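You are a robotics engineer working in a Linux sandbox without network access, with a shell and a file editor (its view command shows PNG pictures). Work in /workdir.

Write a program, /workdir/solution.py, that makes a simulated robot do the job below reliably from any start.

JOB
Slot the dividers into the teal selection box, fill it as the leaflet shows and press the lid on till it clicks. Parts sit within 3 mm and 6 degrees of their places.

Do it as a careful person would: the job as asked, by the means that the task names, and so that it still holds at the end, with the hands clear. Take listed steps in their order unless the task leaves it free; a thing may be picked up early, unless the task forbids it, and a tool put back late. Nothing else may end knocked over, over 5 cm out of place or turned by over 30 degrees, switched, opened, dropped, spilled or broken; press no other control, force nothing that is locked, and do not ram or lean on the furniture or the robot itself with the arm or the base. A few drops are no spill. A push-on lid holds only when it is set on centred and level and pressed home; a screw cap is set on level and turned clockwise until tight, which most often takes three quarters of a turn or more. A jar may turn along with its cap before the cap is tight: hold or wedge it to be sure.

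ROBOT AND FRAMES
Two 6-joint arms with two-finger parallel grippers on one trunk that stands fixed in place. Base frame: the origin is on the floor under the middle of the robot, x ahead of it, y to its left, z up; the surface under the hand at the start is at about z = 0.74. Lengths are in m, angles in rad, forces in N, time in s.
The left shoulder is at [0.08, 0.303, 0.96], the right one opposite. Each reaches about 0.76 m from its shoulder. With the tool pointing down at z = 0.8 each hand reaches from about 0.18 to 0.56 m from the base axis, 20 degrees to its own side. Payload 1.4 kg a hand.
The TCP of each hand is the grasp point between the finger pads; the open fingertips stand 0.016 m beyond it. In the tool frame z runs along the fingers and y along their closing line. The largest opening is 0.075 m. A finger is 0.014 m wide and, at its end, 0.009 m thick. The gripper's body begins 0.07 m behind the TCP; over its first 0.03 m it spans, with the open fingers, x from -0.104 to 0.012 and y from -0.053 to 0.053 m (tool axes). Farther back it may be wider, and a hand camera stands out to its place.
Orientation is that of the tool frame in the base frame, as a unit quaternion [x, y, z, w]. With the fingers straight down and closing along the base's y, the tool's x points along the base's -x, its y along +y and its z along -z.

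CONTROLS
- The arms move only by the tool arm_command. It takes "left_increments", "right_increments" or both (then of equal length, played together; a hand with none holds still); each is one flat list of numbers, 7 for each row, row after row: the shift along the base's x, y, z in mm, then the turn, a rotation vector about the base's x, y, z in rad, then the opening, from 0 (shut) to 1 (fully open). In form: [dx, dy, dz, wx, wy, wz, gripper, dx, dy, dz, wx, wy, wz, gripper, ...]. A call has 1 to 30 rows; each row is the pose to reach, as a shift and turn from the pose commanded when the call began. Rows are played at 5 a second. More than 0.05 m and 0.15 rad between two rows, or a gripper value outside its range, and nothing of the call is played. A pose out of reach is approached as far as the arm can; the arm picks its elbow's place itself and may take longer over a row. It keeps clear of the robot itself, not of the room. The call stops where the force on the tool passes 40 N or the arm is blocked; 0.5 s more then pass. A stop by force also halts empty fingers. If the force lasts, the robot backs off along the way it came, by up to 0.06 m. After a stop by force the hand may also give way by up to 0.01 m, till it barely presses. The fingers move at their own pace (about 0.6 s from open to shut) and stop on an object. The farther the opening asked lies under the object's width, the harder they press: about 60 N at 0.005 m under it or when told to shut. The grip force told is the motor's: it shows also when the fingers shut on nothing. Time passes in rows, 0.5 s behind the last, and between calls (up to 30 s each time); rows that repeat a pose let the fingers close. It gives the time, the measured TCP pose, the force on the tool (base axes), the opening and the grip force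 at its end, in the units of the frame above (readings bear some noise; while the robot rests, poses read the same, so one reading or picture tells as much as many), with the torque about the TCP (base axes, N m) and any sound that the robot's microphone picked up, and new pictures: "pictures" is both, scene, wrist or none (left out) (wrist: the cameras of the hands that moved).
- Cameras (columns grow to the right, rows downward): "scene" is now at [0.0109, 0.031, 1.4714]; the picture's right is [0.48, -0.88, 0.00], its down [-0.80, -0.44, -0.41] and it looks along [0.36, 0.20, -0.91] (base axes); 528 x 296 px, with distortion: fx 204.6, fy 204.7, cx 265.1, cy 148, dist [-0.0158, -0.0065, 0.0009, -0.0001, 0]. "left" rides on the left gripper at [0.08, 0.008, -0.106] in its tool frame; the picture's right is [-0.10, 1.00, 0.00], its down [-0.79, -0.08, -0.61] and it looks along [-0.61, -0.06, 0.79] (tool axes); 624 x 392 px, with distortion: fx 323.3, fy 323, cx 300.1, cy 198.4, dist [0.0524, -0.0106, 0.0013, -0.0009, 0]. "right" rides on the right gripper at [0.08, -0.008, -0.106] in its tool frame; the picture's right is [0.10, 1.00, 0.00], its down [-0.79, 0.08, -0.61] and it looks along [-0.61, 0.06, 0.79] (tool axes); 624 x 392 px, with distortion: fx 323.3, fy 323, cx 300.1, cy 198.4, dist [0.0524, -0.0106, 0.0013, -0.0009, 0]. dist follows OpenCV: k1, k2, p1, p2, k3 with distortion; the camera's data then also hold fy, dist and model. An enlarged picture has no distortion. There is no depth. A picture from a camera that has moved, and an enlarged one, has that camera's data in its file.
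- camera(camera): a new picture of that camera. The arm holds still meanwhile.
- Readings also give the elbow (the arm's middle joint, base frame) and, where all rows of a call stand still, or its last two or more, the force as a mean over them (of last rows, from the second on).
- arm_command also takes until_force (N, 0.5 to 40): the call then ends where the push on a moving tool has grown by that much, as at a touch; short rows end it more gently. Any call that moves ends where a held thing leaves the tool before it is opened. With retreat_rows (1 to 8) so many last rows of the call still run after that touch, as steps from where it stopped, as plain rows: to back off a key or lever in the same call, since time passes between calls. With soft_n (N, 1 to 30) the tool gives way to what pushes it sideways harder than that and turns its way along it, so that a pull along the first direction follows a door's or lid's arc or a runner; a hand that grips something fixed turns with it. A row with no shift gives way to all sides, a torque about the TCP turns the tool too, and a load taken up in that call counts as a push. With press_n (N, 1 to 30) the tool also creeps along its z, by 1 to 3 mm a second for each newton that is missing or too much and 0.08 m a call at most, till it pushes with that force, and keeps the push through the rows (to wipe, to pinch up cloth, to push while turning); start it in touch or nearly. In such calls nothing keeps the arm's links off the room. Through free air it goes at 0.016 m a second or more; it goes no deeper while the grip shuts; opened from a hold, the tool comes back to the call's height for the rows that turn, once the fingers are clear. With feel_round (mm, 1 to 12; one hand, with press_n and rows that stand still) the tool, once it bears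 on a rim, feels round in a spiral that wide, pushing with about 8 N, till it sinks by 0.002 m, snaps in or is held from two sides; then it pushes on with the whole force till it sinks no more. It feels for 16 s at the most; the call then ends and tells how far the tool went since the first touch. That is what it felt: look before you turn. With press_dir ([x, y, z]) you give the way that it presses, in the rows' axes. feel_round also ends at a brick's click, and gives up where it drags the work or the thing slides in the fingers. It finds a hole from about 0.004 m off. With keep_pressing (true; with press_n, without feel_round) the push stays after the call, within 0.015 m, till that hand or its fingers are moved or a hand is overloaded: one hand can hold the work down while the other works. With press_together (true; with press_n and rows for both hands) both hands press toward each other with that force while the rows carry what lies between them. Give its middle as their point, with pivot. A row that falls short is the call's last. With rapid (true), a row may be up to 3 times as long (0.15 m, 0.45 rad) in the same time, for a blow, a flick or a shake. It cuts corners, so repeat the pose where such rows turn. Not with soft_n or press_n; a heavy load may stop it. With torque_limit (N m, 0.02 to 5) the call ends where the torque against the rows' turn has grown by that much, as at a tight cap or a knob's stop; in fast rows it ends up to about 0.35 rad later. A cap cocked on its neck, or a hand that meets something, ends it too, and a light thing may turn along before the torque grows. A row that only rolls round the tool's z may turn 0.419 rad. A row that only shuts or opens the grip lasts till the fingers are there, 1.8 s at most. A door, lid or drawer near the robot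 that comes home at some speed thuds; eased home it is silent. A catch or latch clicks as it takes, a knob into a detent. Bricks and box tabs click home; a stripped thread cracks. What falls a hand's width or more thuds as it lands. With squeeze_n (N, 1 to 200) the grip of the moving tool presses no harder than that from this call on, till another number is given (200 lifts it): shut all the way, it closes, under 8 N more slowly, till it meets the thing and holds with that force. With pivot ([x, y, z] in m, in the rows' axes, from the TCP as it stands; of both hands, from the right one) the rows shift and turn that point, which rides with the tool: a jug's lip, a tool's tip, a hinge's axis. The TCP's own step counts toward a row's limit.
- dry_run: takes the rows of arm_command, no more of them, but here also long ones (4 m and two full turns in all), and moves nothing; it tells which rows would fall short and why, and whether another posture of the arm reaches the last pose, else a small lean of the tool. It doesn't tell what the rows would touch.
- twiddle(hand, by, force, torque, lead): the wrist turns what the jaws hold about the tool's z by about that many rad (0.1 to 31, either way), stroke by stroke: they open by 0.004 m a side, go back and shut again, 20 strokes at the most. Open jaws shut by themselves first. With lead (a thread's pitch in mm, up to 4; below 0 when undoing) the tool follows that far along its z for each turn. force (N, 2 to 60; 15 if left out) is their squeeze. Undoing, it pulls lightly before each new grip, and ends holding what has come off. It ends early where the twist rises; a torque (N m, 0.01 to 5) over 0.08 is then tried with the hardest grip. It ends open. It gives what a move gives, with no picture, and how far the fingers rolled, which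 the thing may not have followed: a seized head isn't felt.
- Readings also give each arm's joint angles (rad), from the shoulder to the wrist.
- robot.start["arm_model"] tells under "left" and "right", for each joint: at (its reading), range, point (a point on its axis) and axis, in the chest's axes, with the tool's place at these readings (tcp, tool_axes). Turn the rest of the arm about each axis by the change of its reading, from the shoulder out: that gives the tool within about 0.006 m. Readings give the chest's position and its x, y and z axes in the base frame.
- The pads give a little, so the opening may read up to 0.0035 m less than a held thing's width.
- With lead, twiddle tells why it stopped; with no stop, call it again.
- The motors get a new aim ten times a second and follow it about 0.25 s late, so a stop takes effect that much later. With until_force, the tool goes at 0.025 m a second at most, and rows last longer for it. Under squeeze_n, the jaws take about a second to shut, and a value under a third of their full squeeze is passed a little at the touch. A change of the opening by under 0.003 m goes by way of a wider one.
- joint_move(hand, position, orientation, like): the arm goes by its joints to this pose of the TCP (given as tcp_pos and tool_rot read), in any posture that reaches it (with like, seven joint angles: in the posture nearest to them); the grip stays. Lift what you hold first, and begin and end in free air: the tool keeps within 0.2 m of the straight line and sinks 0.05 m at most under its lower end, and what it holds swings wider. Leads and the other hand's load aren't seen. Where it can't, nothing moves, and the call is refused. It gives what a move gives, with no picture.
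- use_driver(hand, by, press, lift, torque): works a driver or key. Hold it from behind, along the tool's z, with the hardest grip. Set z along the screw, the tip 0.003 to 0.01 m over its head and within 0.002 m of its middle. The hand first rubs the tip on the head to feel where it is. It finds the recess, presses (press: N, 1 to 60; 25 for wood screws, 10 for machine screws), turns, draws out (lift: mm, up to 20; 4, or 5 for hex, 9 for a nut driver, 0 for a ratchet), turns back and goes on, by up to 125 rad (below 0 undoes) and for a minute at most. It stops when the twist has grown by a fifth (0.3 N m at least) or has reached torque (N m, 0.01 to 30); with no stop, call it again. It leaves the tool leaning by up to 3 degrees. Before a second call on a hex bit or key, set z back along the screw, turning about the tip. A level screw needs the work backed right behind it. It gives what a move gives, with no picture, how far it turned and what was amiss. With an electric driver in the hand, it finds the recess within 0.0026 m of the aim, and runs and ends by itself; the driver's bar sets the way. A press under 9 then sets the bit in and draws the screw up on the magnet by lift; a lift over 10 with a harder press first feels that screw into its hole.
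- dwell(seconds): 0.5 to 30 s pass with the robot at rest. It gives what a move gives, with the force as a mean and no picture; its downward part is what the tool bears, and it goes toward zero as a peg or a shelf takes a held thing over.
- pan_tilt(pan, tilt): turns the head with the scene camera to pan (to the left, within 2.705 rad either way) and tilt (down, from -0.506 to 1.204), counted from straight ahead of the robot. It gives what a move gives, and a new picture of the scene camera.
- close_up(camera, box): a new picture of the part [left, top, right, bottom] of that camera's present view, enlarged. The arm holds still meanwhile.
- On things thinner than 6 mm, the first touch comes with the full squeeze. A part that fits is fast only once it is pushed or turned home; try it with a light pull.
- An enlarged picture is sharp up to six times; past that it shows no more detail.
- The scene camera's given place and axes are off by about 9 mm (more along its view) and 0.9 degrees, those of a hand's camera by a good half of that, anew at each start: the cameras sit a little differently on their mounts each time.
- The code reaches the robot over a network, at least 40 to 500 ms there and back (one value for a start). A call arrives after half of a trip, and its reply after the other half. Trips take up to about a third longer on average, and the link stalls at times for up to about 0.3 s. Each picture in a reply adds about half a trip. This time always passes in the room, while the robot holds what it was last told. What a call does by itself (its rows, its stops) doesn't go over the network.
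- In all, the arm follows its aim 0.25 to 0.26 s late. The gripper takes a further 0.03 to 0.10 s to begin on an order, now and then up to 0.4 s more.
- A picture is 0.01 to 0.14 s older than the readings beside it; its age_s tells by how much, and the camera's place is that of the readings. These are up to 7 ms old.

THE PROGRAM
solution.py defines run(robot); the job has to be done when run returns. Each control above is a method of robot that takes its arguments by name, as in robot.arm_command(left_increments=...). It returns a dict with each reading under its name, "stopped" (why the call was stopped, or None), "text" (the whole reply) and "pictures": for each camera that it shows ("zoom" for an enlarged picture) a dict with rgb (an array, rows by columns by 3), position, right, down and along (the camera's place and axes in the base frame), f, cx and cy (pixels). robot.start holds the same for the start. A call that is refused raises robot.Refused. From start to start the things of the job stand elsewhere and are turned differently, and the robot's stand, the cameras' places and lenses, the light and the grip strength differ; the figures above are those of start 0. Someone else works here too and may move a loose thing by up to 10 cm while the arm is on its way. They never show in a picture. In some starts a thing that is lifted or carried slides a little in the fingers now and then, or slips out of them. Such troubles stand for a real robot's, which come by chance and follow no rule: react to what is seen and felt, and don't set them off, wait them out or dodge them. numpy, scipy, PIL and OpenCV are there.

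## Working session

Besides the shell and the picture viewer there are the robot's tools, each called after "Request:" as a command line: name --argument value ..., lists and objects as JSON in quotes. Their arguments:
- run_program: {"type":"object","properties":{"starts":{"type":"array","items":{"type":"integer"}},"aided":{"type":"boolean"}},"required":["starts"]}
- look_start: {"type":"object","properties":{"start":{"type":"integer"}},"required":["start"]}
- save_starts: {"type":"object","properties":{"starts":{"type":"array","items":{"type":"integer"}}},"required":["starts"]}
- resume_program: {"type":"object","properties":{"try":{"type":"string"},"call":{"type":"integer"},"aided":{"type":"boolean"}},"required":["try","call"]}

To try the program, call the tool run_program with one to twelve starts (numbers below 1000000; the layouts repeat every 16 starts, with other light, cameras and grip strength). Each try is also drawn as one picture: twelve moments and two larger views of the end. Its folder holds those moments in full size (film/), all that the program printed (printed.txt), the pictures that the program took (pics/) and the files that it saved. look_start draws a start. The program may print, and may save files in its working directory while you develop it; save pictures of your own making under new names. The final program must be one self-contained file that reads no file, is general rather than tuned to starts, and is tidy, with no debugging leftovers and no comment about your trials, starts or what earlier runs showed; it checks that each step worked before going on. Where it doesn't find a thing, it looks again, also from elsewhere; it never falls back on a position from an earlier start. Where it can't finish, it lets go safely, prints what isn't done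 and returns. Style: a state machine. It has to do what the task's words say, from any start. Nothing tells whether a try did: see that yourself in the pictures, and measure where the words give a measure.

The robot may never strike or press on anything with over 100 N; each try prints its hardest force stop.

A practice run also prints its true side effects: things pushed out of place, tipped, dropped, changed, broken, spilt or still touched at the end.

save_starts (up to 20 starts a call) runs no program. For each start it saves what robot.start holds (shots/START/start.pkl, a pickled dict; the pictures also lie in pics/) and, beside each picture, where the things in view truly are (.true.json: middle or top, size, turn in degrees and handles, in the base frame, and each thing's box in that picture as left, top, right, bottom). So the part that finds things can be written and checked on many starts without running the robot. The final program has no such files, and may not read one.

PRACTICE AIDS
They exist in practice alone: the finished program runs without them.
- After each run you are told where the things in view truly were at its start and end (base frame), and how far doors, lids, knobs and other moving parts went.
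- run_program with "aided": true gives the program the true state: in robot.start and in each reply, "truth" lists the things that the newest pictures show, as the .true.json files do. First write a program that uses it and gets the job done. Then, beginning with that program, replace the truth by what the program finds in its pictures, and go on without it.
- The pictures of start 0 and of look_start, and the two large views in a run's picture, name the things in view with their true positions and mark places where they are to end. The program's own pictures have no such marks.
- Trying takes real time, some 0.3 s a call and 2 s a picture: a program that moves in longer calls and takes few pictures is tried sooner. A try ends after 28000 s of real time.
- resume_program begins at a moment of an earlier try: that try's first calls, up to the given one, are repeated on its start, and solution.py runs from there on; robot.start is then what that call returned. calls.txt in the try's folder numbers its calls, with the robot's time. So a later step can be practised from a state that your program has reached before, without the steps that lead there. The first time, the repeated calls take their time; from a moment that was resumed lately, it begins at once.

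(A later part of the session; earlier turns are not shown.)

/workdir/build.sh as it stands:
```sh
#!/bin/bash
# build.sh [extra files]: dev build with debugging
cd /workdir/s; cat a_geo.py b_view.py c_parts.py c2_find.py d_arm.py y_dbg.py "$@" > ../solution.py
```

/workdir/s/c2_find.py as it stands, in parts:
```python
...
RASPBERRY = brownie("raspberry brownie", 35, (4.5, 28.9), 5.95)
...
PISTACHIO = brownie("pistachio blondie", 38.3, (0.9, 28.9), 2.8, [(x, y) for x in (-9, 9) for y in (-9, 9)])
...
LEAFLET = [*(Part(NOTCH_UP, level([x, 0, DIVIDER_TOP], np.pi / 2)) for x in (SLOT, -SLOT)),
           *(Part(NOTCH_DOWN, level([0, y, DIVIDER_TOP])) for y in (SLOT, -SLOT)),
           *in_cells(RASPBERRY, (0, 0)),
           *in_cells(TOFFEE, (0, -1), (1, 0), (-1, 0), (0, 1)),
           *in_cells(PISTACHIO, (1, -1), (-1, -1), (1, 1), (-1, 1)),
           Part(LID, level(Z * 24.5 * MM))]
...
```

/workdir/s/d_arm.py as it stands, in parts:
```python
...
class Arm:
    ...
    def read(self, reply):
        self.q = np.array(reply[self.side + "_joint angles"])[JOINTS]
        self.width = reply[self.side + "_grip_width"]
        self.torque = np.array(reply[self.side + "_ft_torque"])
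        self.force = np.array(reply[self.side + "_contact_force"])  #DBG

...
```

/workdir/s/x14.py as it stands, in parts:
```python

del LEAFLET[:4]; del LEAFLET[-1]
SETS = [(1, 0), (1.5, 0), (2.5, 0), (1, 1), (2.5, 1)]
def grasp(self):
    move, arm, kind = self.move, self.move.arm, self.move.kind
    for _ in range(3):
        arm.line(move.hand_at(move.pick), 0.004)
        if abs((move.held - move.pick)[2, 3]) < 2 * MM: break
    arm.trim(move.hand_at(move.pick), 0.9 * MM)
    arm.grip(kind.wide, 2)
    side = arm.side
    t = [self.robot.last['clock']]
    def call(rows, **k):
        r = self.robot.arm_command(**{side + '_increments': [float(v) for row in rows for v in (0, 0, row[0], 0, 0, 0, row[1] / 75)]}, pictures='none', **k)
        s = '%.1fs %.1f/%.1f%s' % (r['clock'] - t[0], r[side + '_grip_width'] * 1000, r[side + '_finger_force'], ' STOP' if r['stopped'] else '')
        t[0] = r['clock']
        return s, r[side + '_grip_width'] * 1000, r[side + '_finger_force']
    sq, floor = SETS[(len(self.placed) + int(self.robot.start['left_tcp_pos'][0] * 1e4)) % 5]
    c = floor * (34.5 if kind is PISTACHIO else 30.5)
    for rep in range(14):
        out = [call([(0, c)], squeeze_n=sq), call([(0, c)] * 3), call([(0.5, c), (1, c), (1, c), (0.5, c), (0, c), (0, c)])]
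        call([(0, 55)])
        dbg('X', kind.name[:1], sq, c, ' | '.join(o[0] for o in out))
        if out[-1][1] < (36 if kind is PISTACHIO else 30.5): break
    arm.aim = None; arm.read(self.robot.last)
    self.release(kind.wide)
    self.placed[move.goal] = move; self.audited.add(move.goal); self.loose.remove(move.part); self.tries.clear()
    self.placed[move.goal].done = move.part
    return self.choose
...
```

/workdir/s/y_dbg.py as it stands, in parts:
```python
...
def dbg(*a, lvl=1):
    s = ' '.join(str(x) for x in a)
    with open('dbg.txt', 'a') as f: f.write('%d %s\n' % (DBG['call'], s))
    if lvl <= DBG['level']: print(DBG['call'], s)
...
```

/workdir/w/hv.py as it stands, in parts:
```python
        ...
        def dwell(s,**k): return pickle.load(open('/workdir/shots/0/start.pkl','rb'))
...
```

```bash
cd /workdir && cat > /tmp/x.py <<'E'
import glob,re,sys,collections
D=collections.defaultdict(list)
for f in sorted(glob.glob('runs/%s_*/dbg.txt'%sys.argv[1])):
    for l in open(f):
        m=re.match(r'\d+ X (\w) ([\d.]+) ([\d.]+) (.*)',l)
        if m: D[('p' if m[1]=='p' else 's',m[2],m[3],f[14:16])].append(m[4])
for k in sorted(D):
    v=D[k]
    def short(s):
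        p=[x.split()[1:] for x in s.split(' | ')]
        w=[float(x[0].split('/')[0]) for x in p]
        o=[p[0][0]+('!' if len(p[0])>1 else '')]
        for i in (1,2):
            if abs(w[i]-w[i-1])>0.3 or len(p[i])>1: o.append(('>' if i==1 else '>>')+p[i][0]+('!' if len(p[i])>1 else ''))
        return ''.join(o)
    print(k,len(v),' '.join(short(s) for s in v[:14]))
E
python3 /tmp/x.py 039
```

```text
('p', '1', '0.0', '50') 14 38.2/6.6 39.3/1.3 39.4/1.3 38.9/2.9 39.1/2.1 38.1/5.8 37.0/6.8>37.8/6.4 38.9/1.5 39.2/1.1 39.3/0.8 37.1/10.4>37.5/6.4 38.7/1.2 38.7/1.0 39.2/1.2
('p', '1', '0.0', '52') 14 37.2/7.1>38.0/6.0 39.5/2.1 38.5/5.3 38.5/5.0 39.7/1.3 38.5/4.8 38.3/5.0 39.3/1.0 39.6/0.8 38.8/2.5 39.6/1.8 39.7/1.5 39.2/2.4 39.3/2.1
('p', '1', '0.0', '55') 14 37.8/7.3>38.2/5.4 39.4/1.5 38.7/5.0 38.6/4.1 39.0/2.9 39.4/1.9 39.7/1.4 38.6/2.4 39.3/1.9 38.3/4.3 38.2/5.9 38.8/3.2 39.0/2.2 39.5/1.4
('p', '1', '34.5', '49') 14 38.2/5.8 38.7/3.1 37.4/17.6>38.0/7.3 38.6/3.9 39.1/2.8 39.2/1.7 38.1/5.2 38.2/5.0 39.3/1.3>39.6/1.0 39.8/0.8 39.2/2.9 39.3/1.7 38.6/4.3 38.8/2.8
('p', '1', '34.5', '52') 14 39.4/1.5 38.6/5.0 39.7/0.7 39.1/2.0 39.2/1.6 39.6/1.0 38.8/3.0 39.4/1.8 39.6/1.3 39.2/2.2 39.3/2.0 39.6/1.0 37.5/21.1>37.9/6.5>>38.4/5.4 39.2/1.4
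('p', '1', '34.5', '55') 14 39.0/2.4 38.6/4.6 39.6/0.8 38.8/2.6 38.5/6.0 39.4/1.3 39.7/0.9 39.0/2.7 37.7/7.1 39.8/1.5 39.3/0.9 39.4/2.5 37.6/6.5>38.1/5.9 39.4/1.8
('p', '1.5', '0.0', '49') 14 38.1/6.5 38.0/6.5 38.7/5.2 38.9/1.9 39.2/2.2 38.9/2.6 38.1/6.5 39.6/1.1 39.1/2.8 38.2/5.7 39.4/1.2 37.9/5.3 38.0/5.4 38.2/5.3
('p', '1.5', '0.0', '50') 14 39.2/1.6 38.4/5.5 39.4/1.8 37.9/16.5>38.3/6.2 38.0/5.5 38.5/4.4 39.1/3.1 39.2/1.8 38.4/5.5 39.5/1.0 39.4/1.0 38.8/2.9 39.3/1.9 39.3/1.2
('p', '1.5', '0.0', '52') 14 38.7/4.3 38.9/2.9 39.5/1.9 38.1/5.3 38.1/5.6 39.5/1.2 37.5/10.2>38.2/6.3 39.3/1.6 38.3/5.2 39.3/1.5 38.8/2.6 39.6/1.6 38.2/4.8 39.4/0.9
('p', '2.5', '0.0', '49') 14 37.4/10.8 37.3/6.9 36.5/11.2>36.9/7.4 37.2/6.1 37.3/5.6 37.1/5.9 37.2/6.0 37.2/5.7 36.7/6.5 36.9/6.0 36.9/5.7 37.2/6.5 36.9/6.2 36.8/6.0
('p', '2.5', '0.0', '50') 14 39.1/2.8 39.2/1.8 38.9/3.1 39.1/2.2 38.0/5.2 37.1/11.3>37.7/6.7 38.8/1.6 37.1/10.7>37.5/6.5 37.5/5.9 36.2/3.0>37.4/6.8 37.7/6.4 36.4/4.1>37.5/7.0 37.5/6.5 37.0/7.2>37.4/7.1
('p', '2.5', '0.0', '52') 14 38.1/5.9 37.3/11.5>38.1/7.0 38.9/1.7 37.8/7.3 39.4/1.6 37.7/7.8 38.7/1.4 37.5/6.8 39.2/1.3 38.6/3.3 38.2/5.9 37.7/7.1>38.3/6.0 39.1/1.2 38.0/7.4
('p', '2.5', '0.0', '55') 14 39.1/2.5 38.1/6.5 38.1/5.7 37.5/11.1>38.0/6.9 38.9/1.9 37.3/11.8>38.0/7.1 38.1/6.2 36.9/4.6>37.8/6.6 39.3/1.9 37.5/11.1>38.2/6.6 38.1/6.7 36.7/19.0>37.8/6.7 37.9/6.2 38.8/3.4
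('p', '2.5', '34.5', '49') 14 38.0/5.5 37.3/11.4>38.1/6.6 39.2/1.8 38.2/4.5 38.3/5.2 38.9/3.4 39.0/2.4 37.4/11.4>37.9/6.9 39.2/1.9 38.0/5.9 38.3/4.9 38.0/7.6 38.1/6.4 37.3/11.5>37.9/6.9
('p', '2.5', '34.5', '50') 14 38.3/4.9 37.9/7.3 38.8/3.6 39.3/2.1 37.8/14.1 38.2/5.5 37.6/12.7 39.4/1.8 37.5/11.6>38.1/7.0>>37.7/7.0 39.1/2.1 38.1/6.1 38.2/6.2>37.8/6.4 38.0/5.4 37.7/12.9
('p', '2.5', '34.5', '55') 14 38.2/7.5>37.6/6.2 37.1/12.1 37.1/6.0 37.1/6.4 37.7/3.4 37.9/3.5 37.0/6.5 37.5/3.3 37.2/6.7 37.2/6.2 37.2/5.7 37.5/6.1 37.4/5.5 38.3/2.4
('s', '1', '0.0', '49') 14 37.3/0.6 34.2/3.0 34.8/2.9 34.7/3.1 35.5/3.4 34.8/2.6 35.8/6.2>35.0/3.2 34.7/3.4 36.8/1.3 35.7/3.8>35.3/2.8 35.0/3.1 37.0/1.6 35.5/3.1 35.0/2.2
('s', '1', '0.0', '50') 14 35.9/2.3 38.9/0.7>33.2/4.9 34.7/2.7 38.0/1.2 34.6/3.0 34.4/3.3 35.0/2.6 37.2/1.2 34.7/2.7 34.4/3.4 38.5/0.7>34.1/3.2 34.7/2.8 34.5/3.4 38.9/0.9>34.7/3.2
('s', '1', '0.0', '52') 14 34.7/2.8 37.1/1.1 35.0/2.5 34.7/2.6 34.5/3.3 34.9/2.4 34.6/3.1 37.3/0.8 34.9/3.2 38.8/0.8>34.8/3.1 34.9/2.8 38.8/0.3>34.2/4.2 34.8/3.4 38.7/0.9>35.1/2.4
('s', '1', '0.0', '55') 8 34.3/2.9 34.4/3.2 34.4/2.9 37.0/1.4 34.8/2.9 34.2/3.4 38.6/0.2>35.3/2.6 32.0/10.2>27.0/11.5>>26.3/5.3
('s', '1', '30.5', '49') 14 35.0/2.1 35.6/3.1 35.3/4.8>34.6/2.8 37.1/1.0 36.0/3.0>35.6/2.1 36.1/8.8>35.3/2.2 35.2/6.2>34.8/3.2 35.4/2.5 34.8/2.9 37.1/1.2 34.9/3.1 35.6/3.4 37.4/0.8 35.6/5.4>34.9/2.3
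('s', '1', '30.5', '50') 14 37.8/0.7 39.1/0.7 39.6/0.9 38.9/1.2 40.1/1.1 35.5/2.9 37.5/8.8>34.9/2.7 37.4/1.2 34.8/2.4 37.1/1.3 36.9/1.7 38.1/0.5 37.2/0.6 37.7/1.2
('s', '1', '30.5', '52') 12 35.5/5.1 37.2/0.8 37.6/1.1 38.6/0.3>37.7/1.2 37.1/1.5 37.7/1.2 34.6/3.1 38.7/1.0>34.9/2.4 37.4/0.9 39.4/0.5>35.8/2.4 34.6/2.9 38.6/0.7>31.8/7.8>>30.1/0.1!
('s', '1', '30.5', '55') 14 36.4/5.4>35.2/2.8 33.3/4.5 38.0/1.0 35.6/4.2>35.0/2.3 34.8/2.4 37.2/1.4 37.5/1.2 36.2/8.0>35.0/3.1 36.2/3.6>35.4/2.0 36.8/1.5 37.3/1.5 34.6/2.9 34.8/3.3 34.1/3.6
('s', '1.5', '0.0', '49') 14 37.5/0.7 36.7/1.6 34.3/3.0 36.9/1.5 36.5/1.0 35.5/2.4 37.3/1.0 36.7/1.0 34.4/3.8 36.0/0.9 34.4/2.8 35.8/1.8 36.5/1.6 36.7/1.5
('s', '1.5', '0.0', '50') 14 37.1/1.7 37.3/1.7 35.0/2.2 34.8/3.0 36.2/1.4 34.7/2.7 34.6/3.0 35.3/4.9>34.9/3.1 35.0/3.2 34.5/2.9 34.7/3.0 35.0/4.2 34.9/2.8 35.5/4.0
('s', '1.5', '0.0', '52') 14 35.5/3.7>35.0/2.7 35.0/2.9 34.5/2.8 35.4/4.4 36.4/1.6>36.7/1.0>>36.3/1.5 37.0/1.1 37.1/1.2 37.5/1.1 35.4/3.7 36.7/10.0>34.2/3.7 35.9/2.5 35.4/4.6 36.6/10.0>34.0/3.7 34.8/3.0
('s', '1.5', '0.0', '55') 14 34.7/2.4 34.7/2.8 34.3/3.3 36.4/1.6 38.7/1.0>34.8/3.1 36.8/8.6>32.6/5.8 34.1/3.1 39.2/1.5 34.9/3.1 34.5/2.5>34.9/3.2 37.2/1.4 36.6/0.8 34.1/3.0>34.7/2.8 36.6/1.1
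('s', '2.5', '0.0', '49') 14 36.0/1.3 34.0/8.1>>33.4/4.7 35.7/11.5>32.7/5.1 34.2/5.8>33.8/4.2 34.9/9.4>33.9/3.9 36.3/2.0>32.5/5.6 36.0/1.7 36.7/1.1>32.6/5.1 34.9/3.5 34.5/3.3 33.7/4.7 36.0/1.9 34.3/4.7 33.7/6.0
('s', '2.5', '0.0', '50') 14 33.9/4.4 34.0/3.6 36.3/1.4>32.8/6.0 35.1/11.1>33.8/4.2 35.7/2.1 34.4/4.3 33.9/7.9>33.5/4.6 34.3/3.4 34.5/5.0>33.8/3.8 35.0/7.9>32.6/5.6 36.2/1.9 33.8/4.5 36.4/1.4 33.6/6.4
('s', '2.5', '0.0', '52') 14 36.4/2.2>32.8/5.5 36.1/1.6 34.6/8.0>33.9/4.8 35.0/1.4>32.6/5.8 36.0/1.4>32.5/6.0 33.9/5.1 34.4/8.9>33.8/4.1 33.8/5.1 36.2/1.6 35.0/5.3>34.6/3.2 32.6/5.9 36.4/1.8 35.4/9.7>32.5/5.3 36.5/1.5>32.6/5.9
('s', '2.5', '0.0', '55') 14 36.5/1.1>33.1/5.6 34.2/4.1>33.8/3.9 36.4/1.2 35.5/5.6>34.6/2.6 34.4/5.6>33.8/4.1 34.2/4.9>33.6/3.7 34.1/4.4 36.8/0.7>33.6/4.2 36.4/1.5 35.1/8.2>33.3/4.2 35.2/9.6>32.8/5.2 35.0/3.5>34.5/2.9 36.1/1.7 36.7/1.7>32.8/5.8
('s', '2.5', '30.5', '49') 14 34.5/7.5>33.6/4.7 36.4/2.0 36.6/1.6>32.6/5.1 34.4/6.1>33.9/3.5 34.4/9.2>33.3/5.2 35.2/8.8>33.4/4.7 36.6/1.7 34.1/5.4>33.6/4.5 36.0/1.7 36.0/2.6 35.8/2.4 36.7/1.7>31.8/6.6 36.2/2.0>32.3/5.9 34.1/3.2
('s', '2.5', '30.5', '50') 14 33.8/4.1 34.1/5.5>33.8/4.0 36.6/1.8 33.9/6.0>33.4/4.0 34.6/3.9 34.3/3.4 34.8/6.2>34.1/3.9 36.9/1.3>33.5/4.6 34.1/7.9>33.4/4.7 35.0/6.7>34.2/3.5 34.6/4.8>32.8/5.1 36.4/1.6 35.0/7.7>33.4/4.6 33.7/5.1
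('s', '2.5', '30.5', '52') 14 36.3/14.0>33.5/4.5 35.0/5.3>34.3/3.8 35.2/5.8>34.6/3.1 35.9/1.7 35.3/8.8>33.3/4.3 34.0/3.1 36.2/2.0 36.1/12.4>32.6/5.3 36.2/1.8 36.6/1.8 34.6/3.4 34.5/4.6 34.6/4.6>33.9/4.0 36.4/1.8
('s', '2.5', '30.5', '55') 14 36.1/1.7 35.6/8.0>32.7/5.3 34.5/7.9>34.1/3.9 36.3/1.6>32.7/6.1 35.8/1.9 36.4/1.6>32.6/5.0 33.7/4.0 34.2/6.6>33.8/3.8 33.8/4.0 36.0/1.3>32.4/5.2 34.9/5.1>34.3/3.3 33.8/7.6>33.3/4.2 34.0/6.9>33.4/4.7 35.9/11.0>32.8/4.6
```

```bash
cd /workdir && python3 - <<'E'
import re
s=open('s/x14.py').read()
s=s.replace("SETS = [(1, 0), (1.5, 0), (2.5, 0), (1, 1), (2.5, 1)]","SETS = [(2.5, 33), (2.5, 34), (1.5, 33), (1.5, 34), (2, 33.5)]")
s=s.replace("c = floor * (34.5 if kind is PISTACHIO else 30.5)","c = floor + 2.5 * (kind is PISTACHIO)")
s=s.replace("range(14)","range(12 if kind is PISTACHIO else 30)")
open('s/x14.py','w').write(s)
E
./build.sh e_job.py x14.py
cat > /tmp/y.py <<'E'
import glob,re,sys,collections,numpy as np
D=collections.defaultdict(list)
for f in sorted(glob.glob('runs/%s_*/dbg.txt'%sys.argv[1])):
    for l in open(f):
        m=re.match(r'\d+ X (\w) ([\d.]+) ([\d.]+) (.*)',l)
        if m: D[('p' if m[1]=='p' else 's',m[2],m[3])].append(m[4])
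for k in sorted(D):
    v=D[k]; P=[[x.split() for x in s.split(' | ')] for s in v]
    w=np.array([[float(x[1].split('/')[0]) for x in p] for p in P]); f=np.array([[float(x[1].split('/')[1]) for x in p] for p in P])
    st=np.array([[len(x)>2 for x in p] for p in P])
    print(k,len(v),'stops',st.sum(0),'final w',np.percentile(w[:,2],[0,10,50,90,100]).round(1),'f',np.percentile(f[:,2],[0,10,50,90,100]).round(1),'late',(np.abs(w[:,2]-w[:,1])>0.5).sum())
    for s,x in list(zip(v,st))[:]:
        if x.any() and (st.any(1).sum()<4 or np.random.rand()<3/st.any(1).sum()): print('    ',s)
E
```

```text
(no output)
```

Request:
run_program --starts '[55,71,87,52]'

```text
start 55: the program ran to its end; ended at 1398 s after 903 calls; force stops 0; side effects: sel bite2 broken; sel bite4 broken; sel bite5 broken; sel bite8 broken; picture: runs/040_start55/film.png
truly, at the start (base frame, m): 
truly, at the end (base frame, m): 
The box is filled and its lid is on.

start 71: the program ran to its end; ended at 1525 s after 907 calls; force stops 0; side effects: sel bite1 broken; sel bite3 broken; sel bite8 broken; picture: runs/040_start71/film.png
truly, at the start (base frame, m): 
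truly, at the end (base frame, m): 
The box is filled and its lid is on.

start 87: the program ran to its end; ended at 1799 s after 929 calls; force stops 0; side effects: sel bite4 broken; sel bite6 broken; picture: runs/040_start87/film.png
truly, at the start (base frame, m): 
truly, at the end (base frame, m): 
The box is filled and its lid is on.

start 52: the program ran to its end; ended at 1501 s after 912 calls; force stops 0; side effects: sel bite4 broken; sel bite6 broken; picture: runs/040_start52/film.png
truly, at the start (base frame, m): cream divider middle [0.302, -0.12, 0.759], turned -96.0 degrees; cream divider middle [0.334, -0.124, 0.759], turned -96.0 degrees; cream divider middle [0.367, -0.127, 0.759], turned -96.0 degrees; cream divider middle [0.4, -0.13, 0.759], turned -96.0 degrees; raspberry brownie middle [0.385, 0.324, 0.759], turned 85.0 degrees; toffee brownie middle [0.34, 0.46, 0.759], turned 152.0 degrees; toffee brownie middle [0.421, 0.482, 0.759], turned -84.0 degrees; toffee brownie middle [0.507, 0.471, 0.759], turned -86.0 degrees; toffee brownie middle [0.515, 0.4, 0.759], turned -81.0 degrees; pistachio blondie middle [0.363, 0.385, 0.759], turned -88.0 degrees; pistachio blondie middle [0.442, 0.419, 0.759], turned -22.0 degrees; pistachio blondie middle [0.446, 0.322, 0.759], turned -86.0 degrees; pistachio blondie middle [0.522, 0.33, 0.759], turned -81.0 degrees; clear lid middle [0.551, -0.167, 0.756], turned -96.0 degrees; pink tip cover middle [0.346, 0.61, 0.761], turned -90.0 degrees; teal selection box middle [0.39, 0.085, 0.765], turned -90.0 degrees
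truly, at the end (base frame, m): cream divider middle [0.302, -0.12, 0.759], turned -96.0 degrees; cream divider middle [0.334, -0.124, 0.759], turned -96.0 degrees; cream divider middle [0.367, -0.127, 0.759], turned -96.0 degrees; cream divider middle [0.4, -0.13, 0.759], turned -96.0 degrees; raspberry brownie middle [0.385, 0.324, 0.759], turned 85.0 degrees; toffee brownie middle [0.341, 0.461, 0.759], turned 153.0 degrees; toffee brownie middle [0.422, 0.483, 0.759], turned -84.0 degrees; toffee brownie middle [0.51, 0.471, 0.759], turned -86.0 degrees; toffee brownie middle [0.515, 0.401, 0.759], turned -81.0 degrees; pistachio blondie middle [0.365, 0.385, 0.759], turned -88.0 degrees; pistachio blondie middle [0.443, 0.419, 0.759], turned -23.0 degrees; pistachio blondie middle [0.465, 0.349, 0.759], turned -78.0 degrees; pistachio blondie middle [0.524, 0.33, 0.759], turned -81.0 degrees; clear lid middle [0.551, -0.167, 0.756], turned -96.0 degrees; pink tip cover middle [0.346, 0.61, 0.761], turned -90.0 degrees; brownie tray middle [0.439, 0.393, 0.745], turned -84.0 degrees
The box is filled and its lid is on.
```

```bash
cd /workdir && python3 /tmp/y.py 040
```

```text
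('p', '1.5', '35.5') 36 stops [0 0 0] final w [37.7 37.9 39.  39.4 39.7] f [0.7 1.  2.3 5.9 6.1] late 0
('p', '1.5', '36.5') 31 stops [0 1 0] final w [35.9 36.3 39.1 39.5 39.7] f [0.1 0.2 1.8 4.5 5.8] late 0
     1.8s 37.0/16.5 | 1.2s 36.3/0.1 STOP | 1.7s 36.3/0.1
('p', '2', '36.0') 33 stops [0 1 0] final w [35.7 37.9 38.2 39.3 39.6] f [0.  1.3 5.2 6.3 6.7] late 1
     2.3s 36.5/12.7 | 0.8s 35.6/0.2 STOP | 1.7s 36.6/0.1
('p', '2.5', '35.5') 48 stops [0 0 0] final w [36.9 37.  37.9 39.  39.5] f [1.4 2.3 5.8 7.  7.2] late 0
('p', '2.5', '36.5') 19 stops [0 3 0] final w [35.9 35.9 36.3 38.5 39.5] f [0.  0.  0.1 1.5 5.9] late 0
     1.8s 37.5/11.3 | 1.3s 36.7/0.1 STOP | 1.8s 36.7/0.0
     1.9s 37.9/7.1 | 1.1s 36.4/0.0 STOP | 1.9s 36.4/0.1
     2.2s 38.0/7.3 | 1.4s 36.1/0.1 STOP | 2.1s 36.3/0.4
('s', '1.5', '33.0') 120 stops [4 7 0] final w [33.  33.7 35.4 37.  37.6] f [0.6 1.1 1.9 3.5 5. ] late 3
     2.7s 32.9/9.3 | 0.9s 36.2/0.1 STOP | 1.9s 33.6/2.2
     2.1s 32.2/3.9 | 0.8s 34.1/3.1 STOP | 1.9s 33.3/1.8
('s', '1.5', '34.0') 120 stops [2 4 0] final w [33.6 34.6 36.2 37.4 39.6] f [0.6 1.  1.9 3.1 4.2] late 2
     3.2s 33.6/4.1 STOP | 1.2s 33.6/4.0 | 1.9s 33.6/4.2
     1.9s 37.5/0.6 | 1.2s 34.3/3.5 STOP | 1.8s 34.0/4.2
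     3.0s 37.5/0.0 STOP | 1.2s 35.0/3.4 | 1.9s 35.0/3.0
('s', '2', '33.5') 120 stops [1 2 0] final w [33.5 34.1 35.7 36.7 37. ] f [1.  1.4 2.3 3.7 4.5] late 2
     2.8s 36.3/0.5 STOP | 1.2s 33.8/3.9 | 1.7s 33.8/3.7
     1.7s 37.0/0.9 | 1.3s 36.0/0.0 STOP | 1.7s 33.6/3.8
     1.7s 37.1/1.6 | 1.3s 36.2/0.0 STOP | 1.7s 33.5/4.2
('s', '2.5', '33.0') 120 stops [ 0 40  2] final w [32.4 32.9 33.4 34.2 36.3] f [0.  0.1 3.6 4.5 4.8] late 19
     1.9s 36.1/0.8 | 1.2s 35.3/0.0 STOP | 1.8s 33.4/4.2
     1.8s 36.5/1.8 | 1.6s 33.0/2.8 STOP | 1.9s 32.9/2.3
     2.1s 36.5/1.5 | 1.3s 36.0/0.2 STOP | 2.1s 33.6/4.5
('s', '2.5', '34.0') 120 stops [ 3 43  3] final w [33.  33.4 33.9 34.6 36.9] f [0.  0.1 0.9 4.  4.5] late 15
     1.7s 37.3/1.3 | 0.9s 36.6/0.0 STOP | 1.8s 34.1/3.0
     2.1s 34.3/4.0 | 0.8s 34.1/4.0 STOP | 1.8s 34.1/4.0
     1.9s 34.4/7.9 | 0.8s 34.0/4.2 STOP | 1.9s 34.0/3.6
     1.9s 36.7/1.4 | 1.1s 37.4/0.2 STOP | 0.9s 36.9/0.1 STOP
```

```bash
cd /workdir && cat > /tmp/z.py <<'E'
import glob,re,sys,collections
for f in sorted(glob.glob('runs/%s_*/dbg.txt'%sys.argv[1])):
    D=collections.OrderedDict(); n=0
    for l in open(f):
        if ' == ' in l: n+=1
        m=re.match(r'\d+ X (\w) ([\d.]+) ([\d.]+) (.*)',l)
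        if m and m[1]!='p': D.setdefault((n,m[1],m[2],m[3]),[]).append(m[4])
    for k,v in D.items():
        fin=[tuple(map(float,s.split(' | ')[2].split()[1].split('/'))) for s in v]
        br=[i for i,(w,F) in enumerate(fin) if w<35.2 and F<1.3]
        print(f[14:16],k,'stops',sum('STOP' in s for s in v),'minw',min(fin),'broke@',br[:1], ('\n      '+v[br[0]-1]+'\n      '+v[br[0]]) if br else '')
E
python3 /tmp/z.py 040
```

```text
52 (1, 'r', '2.5', '33.0') stops 6 minw (33.0, 4.6) broke@ [] 
52 (2, 't', '2.5', '34.0') stops 25 minw (33.4, 4.2) broke@ [29] 
      2.9s 36.3/0.2 STOP | 0.9s 33.9/3.7 STOP | 1.9s 33.9/4.0
      1.9s 36.4/2.1 | 1.2s 34.0/0.0 STOP | 1.8s 34.1/0.9
52 (3, 't', '1.5', '33.0') stops 2 minw (33.3, 4.9) broke@ [] 
52 (4, 't', '1.5', '34.0') stops 2 minw (34.1, 3.0) broke@ [] 
52 (5, 't', '2', '33.5') stops 0 minw (34.0, 3.8) broke@ [] 
55 (1, 'r', '1.5', '33.0') stops 1 minw (33.0, 5.0) broke@ [] 
55 (2, 't', '1.5', '34.0') stops 0 minw (34.3, 3.4) broke@ [] 
55 (3, 't', '2', '33.5') stops 3 minw (33.5, 4.2) broke@ [] 
55 (4, 't', '2.5', '33.0') stops 9 minw (32.4, 1.1) broke@ [24] 
      2.0s 33.9/4.1 | 1.1s 33.6/3.9 | 1.8s 33.6/4.3
      1.8s 36.1/1.4 | 1.2s 33.0/0.1 STOP | 1.8s 33.0/0.0
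55 (5, 't', '2.5', '34.0') stops 6 minw (33.1, 0.3) broke@ [7] 
      1.9s 36.2/13.6 | 1.1s 36.8/0.0 STOP | 1.7s 34.1/3.6
      1.7s 36.5/1.5 | 1.2s 33.6/0.3 STOP | 1.8s 33.6/0.5
71 (1, 'r', '2', '33.5') stops 0 minw (33.8, 3.7) broke@ [] 
71 (2, 't', '2.5', '33.0') stops 8 minw (32.8, 0.9) broke@ [18] 
      2.1s 33.4/2.4 | 1.2s 33.4/1.5 | 1.9s 33.4/2.1
      2.1s 31.9/5.9 | 0.8s 32.6/0.0 STOP | 1.9s 32.9/0.9
71 (3, 't', '2.5', '34.0') stops 9 minw (33.0, 0.1) broke@ [10] 
      1.9s 36.9/1.4 | 0.9s 37.2/0.0 STOP | 1.9s 34.9/3.9
      2.1s 34.6/6.3 | 0.9s 34.0/0.1 STOP | 1.9s 34.0/0.0
71 (4, 't', '1.5', '33.0') stops 8 minw (33.3, 1.8) broke@ [23] 
      2.8s 36.0/0.2 STOP | 1.3s 33.7/1.9 | 1.9s 33.7/1.9
      2.1s 34.6/1.3 | 1.2s 34.6/1.1 | 1.9s 34.6/1.1
71 (5, 't', '1.5', '34.0') stops 4 minw (33.6, 4.2) broke@ [] 
87 (1, 'r', '1.5', '34.0') stops 0 minw (34.5, 3.0) broke@ [] 
87 (2, 't', '2', '33.5') stops 0 minw (33.7, 3.9) broke@ [] 
87 (3, 't', '2.5', '33.0') stops 17 minw (32.6, 3.9) broke@ [] 
87 (4, 't', '2.5', '34.0') stops 4 minw (33.1, 0.3) broke@ [3] 
      2.1s 34.3/5.2 | 1.1s 33.8/3.9 STOP | 2.2s 33.8/3.8
      3.2s 34.2/1.3 STOP | 1.5s 33.6/0.2 | 2.2s 33.6/0.9
87 (5, 't', '1.5', '33.0') stops 0 minw (33.3, 4.5) broke@ [] 
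```

```bash
cd /workdir && python3 - <<'E'
s=open('s/x14.py').read()
a=s.index("    sq, floor = SETS"); b=s.index("    arm.aim = None; arm.read")
s=s[:a]+'''    def poll(n):
        o = []
        for _ in range(n):
            r = self.robot.dry_run(**{side + '_increments': [0, 0, 0, 0, 0, 0, 0.5]})
            if side + '_grip_width' not in r: r = self.robot.camera(camera=side)
            o.append('%.2f:%.1f/%.1f' % (r['clock'] - t[0], r[side + '_grip_width'] * 1000, r[side + '_finger_force']))
        return ' '.join(o)
    if kind is RASPBERRY and self.robot.start['left_tcp_pos'][1] > -1:
        for sq, c, pre in ((1.5, 0, 55), (1.5, 0, 55), (200, 36.5, 42), (200, 36.5, 42)):
            call([(0, 55)]); call([(0, pre)])
            dbg('T', sq, c, call([(0.3, c)], squeeze_n=sq)[0], poll(12))
            call([(0, 55)])
    sq, c, pre = SETS[(len(self.placed) + int(self.robot.start['left_tcp_pos'][0] * 1e4)) % 5]
    for rep in range(30):
        if pre < 55: call([(0, pre)], squeeze_n=200)
        out = [call([(0, c)], squeeze_n=sq), call([(0, c)] * 3), call([(0.5, c), (1, c), (1, c), (0.5, c), (0, c), (0, c)]), call([(0.5, c), (1, c), (1, c), (0.5, c), (0, c), (0, c)])]
        call([(0, 55)])
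        dbg('X', kind.name[:1], sq, c, ' | '.join(o[0] for o in out))
'''+s[b:]
s=s.replace("SETS = [(2.5, 33), (2.5, 34), (1.5, 33), (1.5, 34), (2, 33.5)]","SETS = [(1, 33, 55), (1.3, 32.5, 55), (200, 36.5, 42), (200, 37.5, 42), (199, 36.5, 46)]")
s=s.replace("del LEAFLET[-1]","del LEAFLET[5:]")
open('s/x14.py','w').write(s)
E
./build.sh e_job.py x14.py; sed -i 's/for i in (1,2):/for i in range(1,len(p)):/' /tmp/x.py
```

```text
(no output)
```

Request:
run_program --starts '[55,71,87,103]'

```text
start 55: the program ran to its end; ended at 109 s after 52 calls; force stops 0; side effects: sel bite0 is still touched; picture: runs/041_start55/film.png
truly, at the start (base frame, m): 
truly, at the end (base frame, m): 
CRASH KeyError('clock') (1815, 'poll')

start 71: the program ran to its end; ended at 120 s after 55 calls; force stops 0; side effects: sel bite0 is still touched; picture: runs/041_start71/film.png
truly, at the start (base frame, m): 
truly, at the end (base frame, m): 
CRASH KeyError('clock') (1815, 'poll')

start 87: the program ran to its end; ended at 133 s after 51 calls; force stops 0; side effects: sel bite0 is still touched; picture: runs/041_start87/film.png
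truly, at the start (base frame, m): 
truly, at the end (base frame, m): 
CRASH KeyError('clock') (1815, 'poll')

start 103: the program ran to its end; ended at 114 s after 52 calls; force stops 0; side effects: sel bite0 is still touched; picture: runs/041_start103/film.png
truly, at the start (base frame, m): 
truly, at the end (base frame, m): 
CRASH KeyError('clock') (1815, 'poll')
```

```bash
cd /workdir && python3 /tmp/y.py 041; grep -h " T " runs/041_*/dbg.txt | cut -c1-250 | head -8;  python3 /tmp/z.py 041
```

```text
(no output)
```

```bash
cd /workdir && python3 - <<'E'
s=open('s/x14.py').read()
a=s.index("            r = self.robot.dry_run"); b=s.index("            o.append('%.2f:")
s=s[:a]+"            r = self.robot.dwell(seconds=0.5)\n"+s[b:]
s=s.replace("poll(12)","poll(4)")
open('s/x14.py','w').write(s)
E
./build.sh e_job.py x14.py
```

```text
(no output)
```

Request:
run_program --starts '[55,71,87,103]'

```text
start 55: the program ran to its end; ended at 1421 s after 970 calls; force stops 0; side effects: sel bite0 broken; sel bite1 broken; picture: runs/042_start55/film.png
truly, at the start (base frame, m): 
truly, at the end (base frame, m): 
The box is filled and its lid is on.

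start 71: the program ran to its end; ended at 1528 s after 979 calls; force stops 0; side effects: sel bite0 broken; sel bite2 broken; sel bite4 broken; picture: runs/042_start71/film.png
truly, at the start (base frame, m): 
truly, at the end (base frame, m): 
The box is filled and its lid is on.

start 87: the program ran to its end; ended at 1766 s after 971 calls; force stops 0; side effects: sel bite2 broken; sel bite3 broken; picture: runs/042_start87/film.png
truly, at the start (base frame, m): 
truly, at the end (base frame, m): 
The box is filled and its lid is on.

start 103: the program ran to its end; ended at 1441 s after 973 calls; force stops 0; side effects: sel bite1 broken; sel bite3 broken; sel bite4 broken; picture: runs/042_start103/film.png
truly, at the start (base frame, m): 
truly, at the end (base frame, m): 
The box is filled and its lid is on.
```

```bash
cd /workdir && python3 /tmp/y.py 042; grep -h " T " runs/042_*/dbg.txt | cut -c1-250 | head -8;  python3 /tmp/z.py 042
```

```text
('s', '1', '33') 120 stops [0 4 1 0] final w [33.2 34.2 35.8 37.4 38.2] f [0.2 0.9 1.8 3.  4.8] late 2
     2.5s 32.3/8.6 | 0.7s 34.0/9.2 STOP | 0.9s 33.5/3.2 STOP | 1.9s 33.5/3.7
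     2.3s 35.5/0.7 | 0.8s 35.9/0.0 STOP | 1.7s 33.5/4.3 | 1.8s 33.5/4.0
     2.7s 32.0/7.6 | 0.9s 33.7/5.6 STOP | 1.9s 33.2/4.8 | 1.9s 33.2/4.2
     2.5s 34.4/2.4 | 0.9s 30.9/7.0 STOP | 1.9s 33.2/3.4 | 1.8s 33.2/3.3
('s', '1.3', '32.5') 120 stops [0 1 1 0] final w [32.8 34.4 35.4 37.5 39.7] f [0.6 1.  2.2 3.3 5.6] late 4
     2.5s 32.3/5.9 | 0.7s 34.7/13.2 STOP | 1.8s 32.8/4.5 | 1.7s 32.8/4.6
     1.7s 39.9/1.1 | 1.3s 39.9/0.6 | 2.2s 33.9/5.1 STOP | 1.8s 33.9/3.7
('s', '199', '36.5') 120 stops [5 1 0 0] final w [36.4 36.7 36.9 37.1 37.4] f [0.  0.  0.1 0.2 2.1] late 2
     1.2s 39.4/0.1 STOP | 1.2s 36.7/1.6 | 1.7s 36.7/1.6 | 1.8s 36.7/2.0
     1.3s 39.5/0.0 STOP | 1.1s 36.5/1.6 | 1.7s 36.5/1.3 | 1.8s 36.5/1.4
     1.7s 36.0/3.6 | 0.8s 37.2/5.2 STOP | 1.8s 36.8/1.2 | 1.7s 36.8/0.9
     1.3s 37.0/0.0 STOP | 1.3s 37.0/0.2 | 1.8s 37.0/0.5 | 1.9s 37.0/0.2
('s', '200', '36.5') 120 stops [4 0 0 0] final w [35.9 36.1 36.4 36.9 37.1] f [0.  0.  0.1 0.5 1.1] late 0
     1.2s 39.3/0.0 STOP | 1.2s 36.9/1.6 | 1.8s 36.9/1.1 | 1.8s 36.9/1.4
     1.7s 36.1/0.0 STOP | 1.5s 36.1/0.0 | 2.2s 36.1/0.1 | 2.1s 36.1/0.0
('s', '200', '37.5') 120 stops [1 0 0 0] final w [37.3 37.5 37.8 38.  38.2] f [0.  0.  0.1 0.1 1.2] late 0
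     1.1s 40.8/0.0 STOP | 1.7s 37.8/0.0 | 1.8s 37.8/0.1 | 1.7s 37.8/0.2
53 T 1.5 0 1.8s 35.8/4.1 1.10:35.6/2.1 2.20:35.6/2.8 3.30:35.6/2.6 4.40:35.6/1.9
61 T 1.5 0 1.8s 36.7/0.9 1.10:36.7/0.6 2.20:36.7/1.5 3.30:36.7/1.2 4.40:36.7/1.2
69 T 200 36.5 1.3s 36.2/1.5 STOP 1.10:36.2/2.1 2.20:36.2/2.2 3.30:36.2/1.5 4.40:36.2/1.7
77 T 200 36.5 1.2s 36.4/1.9 STOP 1.10:36.4/1.5 2.10:36.4/2.0 3.20:36.4/1.6 4.30:36.4/1.7
56 T 1.5 0 1.7s 35.8/4.3 1.10:35.8/2.1 2.10:35.8/2.0 3.20:35.8/2.2 4.20:35.8/2.1
64 T 1.5 0 2.0s 36.9/1.3 1.00:36.9/1.1 2.10:36.9/1.0 3.10:36.9/1.0 4.20:36.9/1.6
72 T 200 36.5 1.7s 36.7/2.0 1.00:36.7/1.3 2.10:36.7/1.4 3.10:36.7/1.6 4.20:36.7/1.6
80 T 200 36.5 0.8s 34.7/1.8 1.00:35.6/2.6 2.10:36.4/1.2 3.10:36.4/1.3 4.20:36.4/1.2
10 (1, 'r', '1.3', '32.5') stops 0 minw (34.4, 3.6) broke@ [] 
10 (2, 't', '200', '36.5') stops 2 minw (36.4, 0.1) broke@ [] 
10 (3, 't', '200', '37.5') stops 0 minw (37.4, 0.2) broke@ [] 
10 (4, 't', '199', '36.5') stops 1 minw (36.7, 0.1) broke@ [] 
10 (5, 't', '1', '33') stops 1 minw (33.5, 3.2) broke@ [] 
55 (1, 'r', '200', '36.5') stops 1 minw (36.2, 0.3) broke@ [] 
55 (2, 't', '200', '37.5') stops 1 minw (37.7, 0.1) broke@ [] 
55 (3, 't', '199', '36.5') stops 3 minw (36.5, 0.0) broke@ [] 
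55 (4, 't', '1', '33') stops 1 minw (33.5, 4.3) broke@ [] 
55 (5, 't', '1.3', '32.5') stops 1 minw (32.8, 4.5) broke@ [] 
71 (1, 'r', '199', '36.5') stops 1 minw (36.7, 0.1) broke@ [] 
71 (2, 't', '1', '33') stops 2 minw (33.2, 3.4) broke@ [] 
71 (3, 't', '1.3', '32.5') stops 1 minw (32.8, 5.6) broke@ [] 
71 (5, 't', '200', '36.5') stops 0 minw (35.9, 0.1) broke@ [] 
71 (6, 't', '200', '37.5') stops 0 minw (37.3, 0.0) broke@ [] 
87 (1, 'r', '200', '37.5') stops 0 minw (37.4, 0.0) broke@ [] 
87 (2, 't', '199', '36.5') stops 1 minw (36.4, 0.1) broke@ [] 
87 (3, 't', '1', '33') stops 0 minw (34.8, 3.0) broke@ [] 
87 (4, 't', '1.3', '32.5') stops 0 minw (34.4, 2.7) broke@ [] 
87 (5, 't', '200', '36.5') stops 1 minw (36.1, 0.0) broke@ [] 
```

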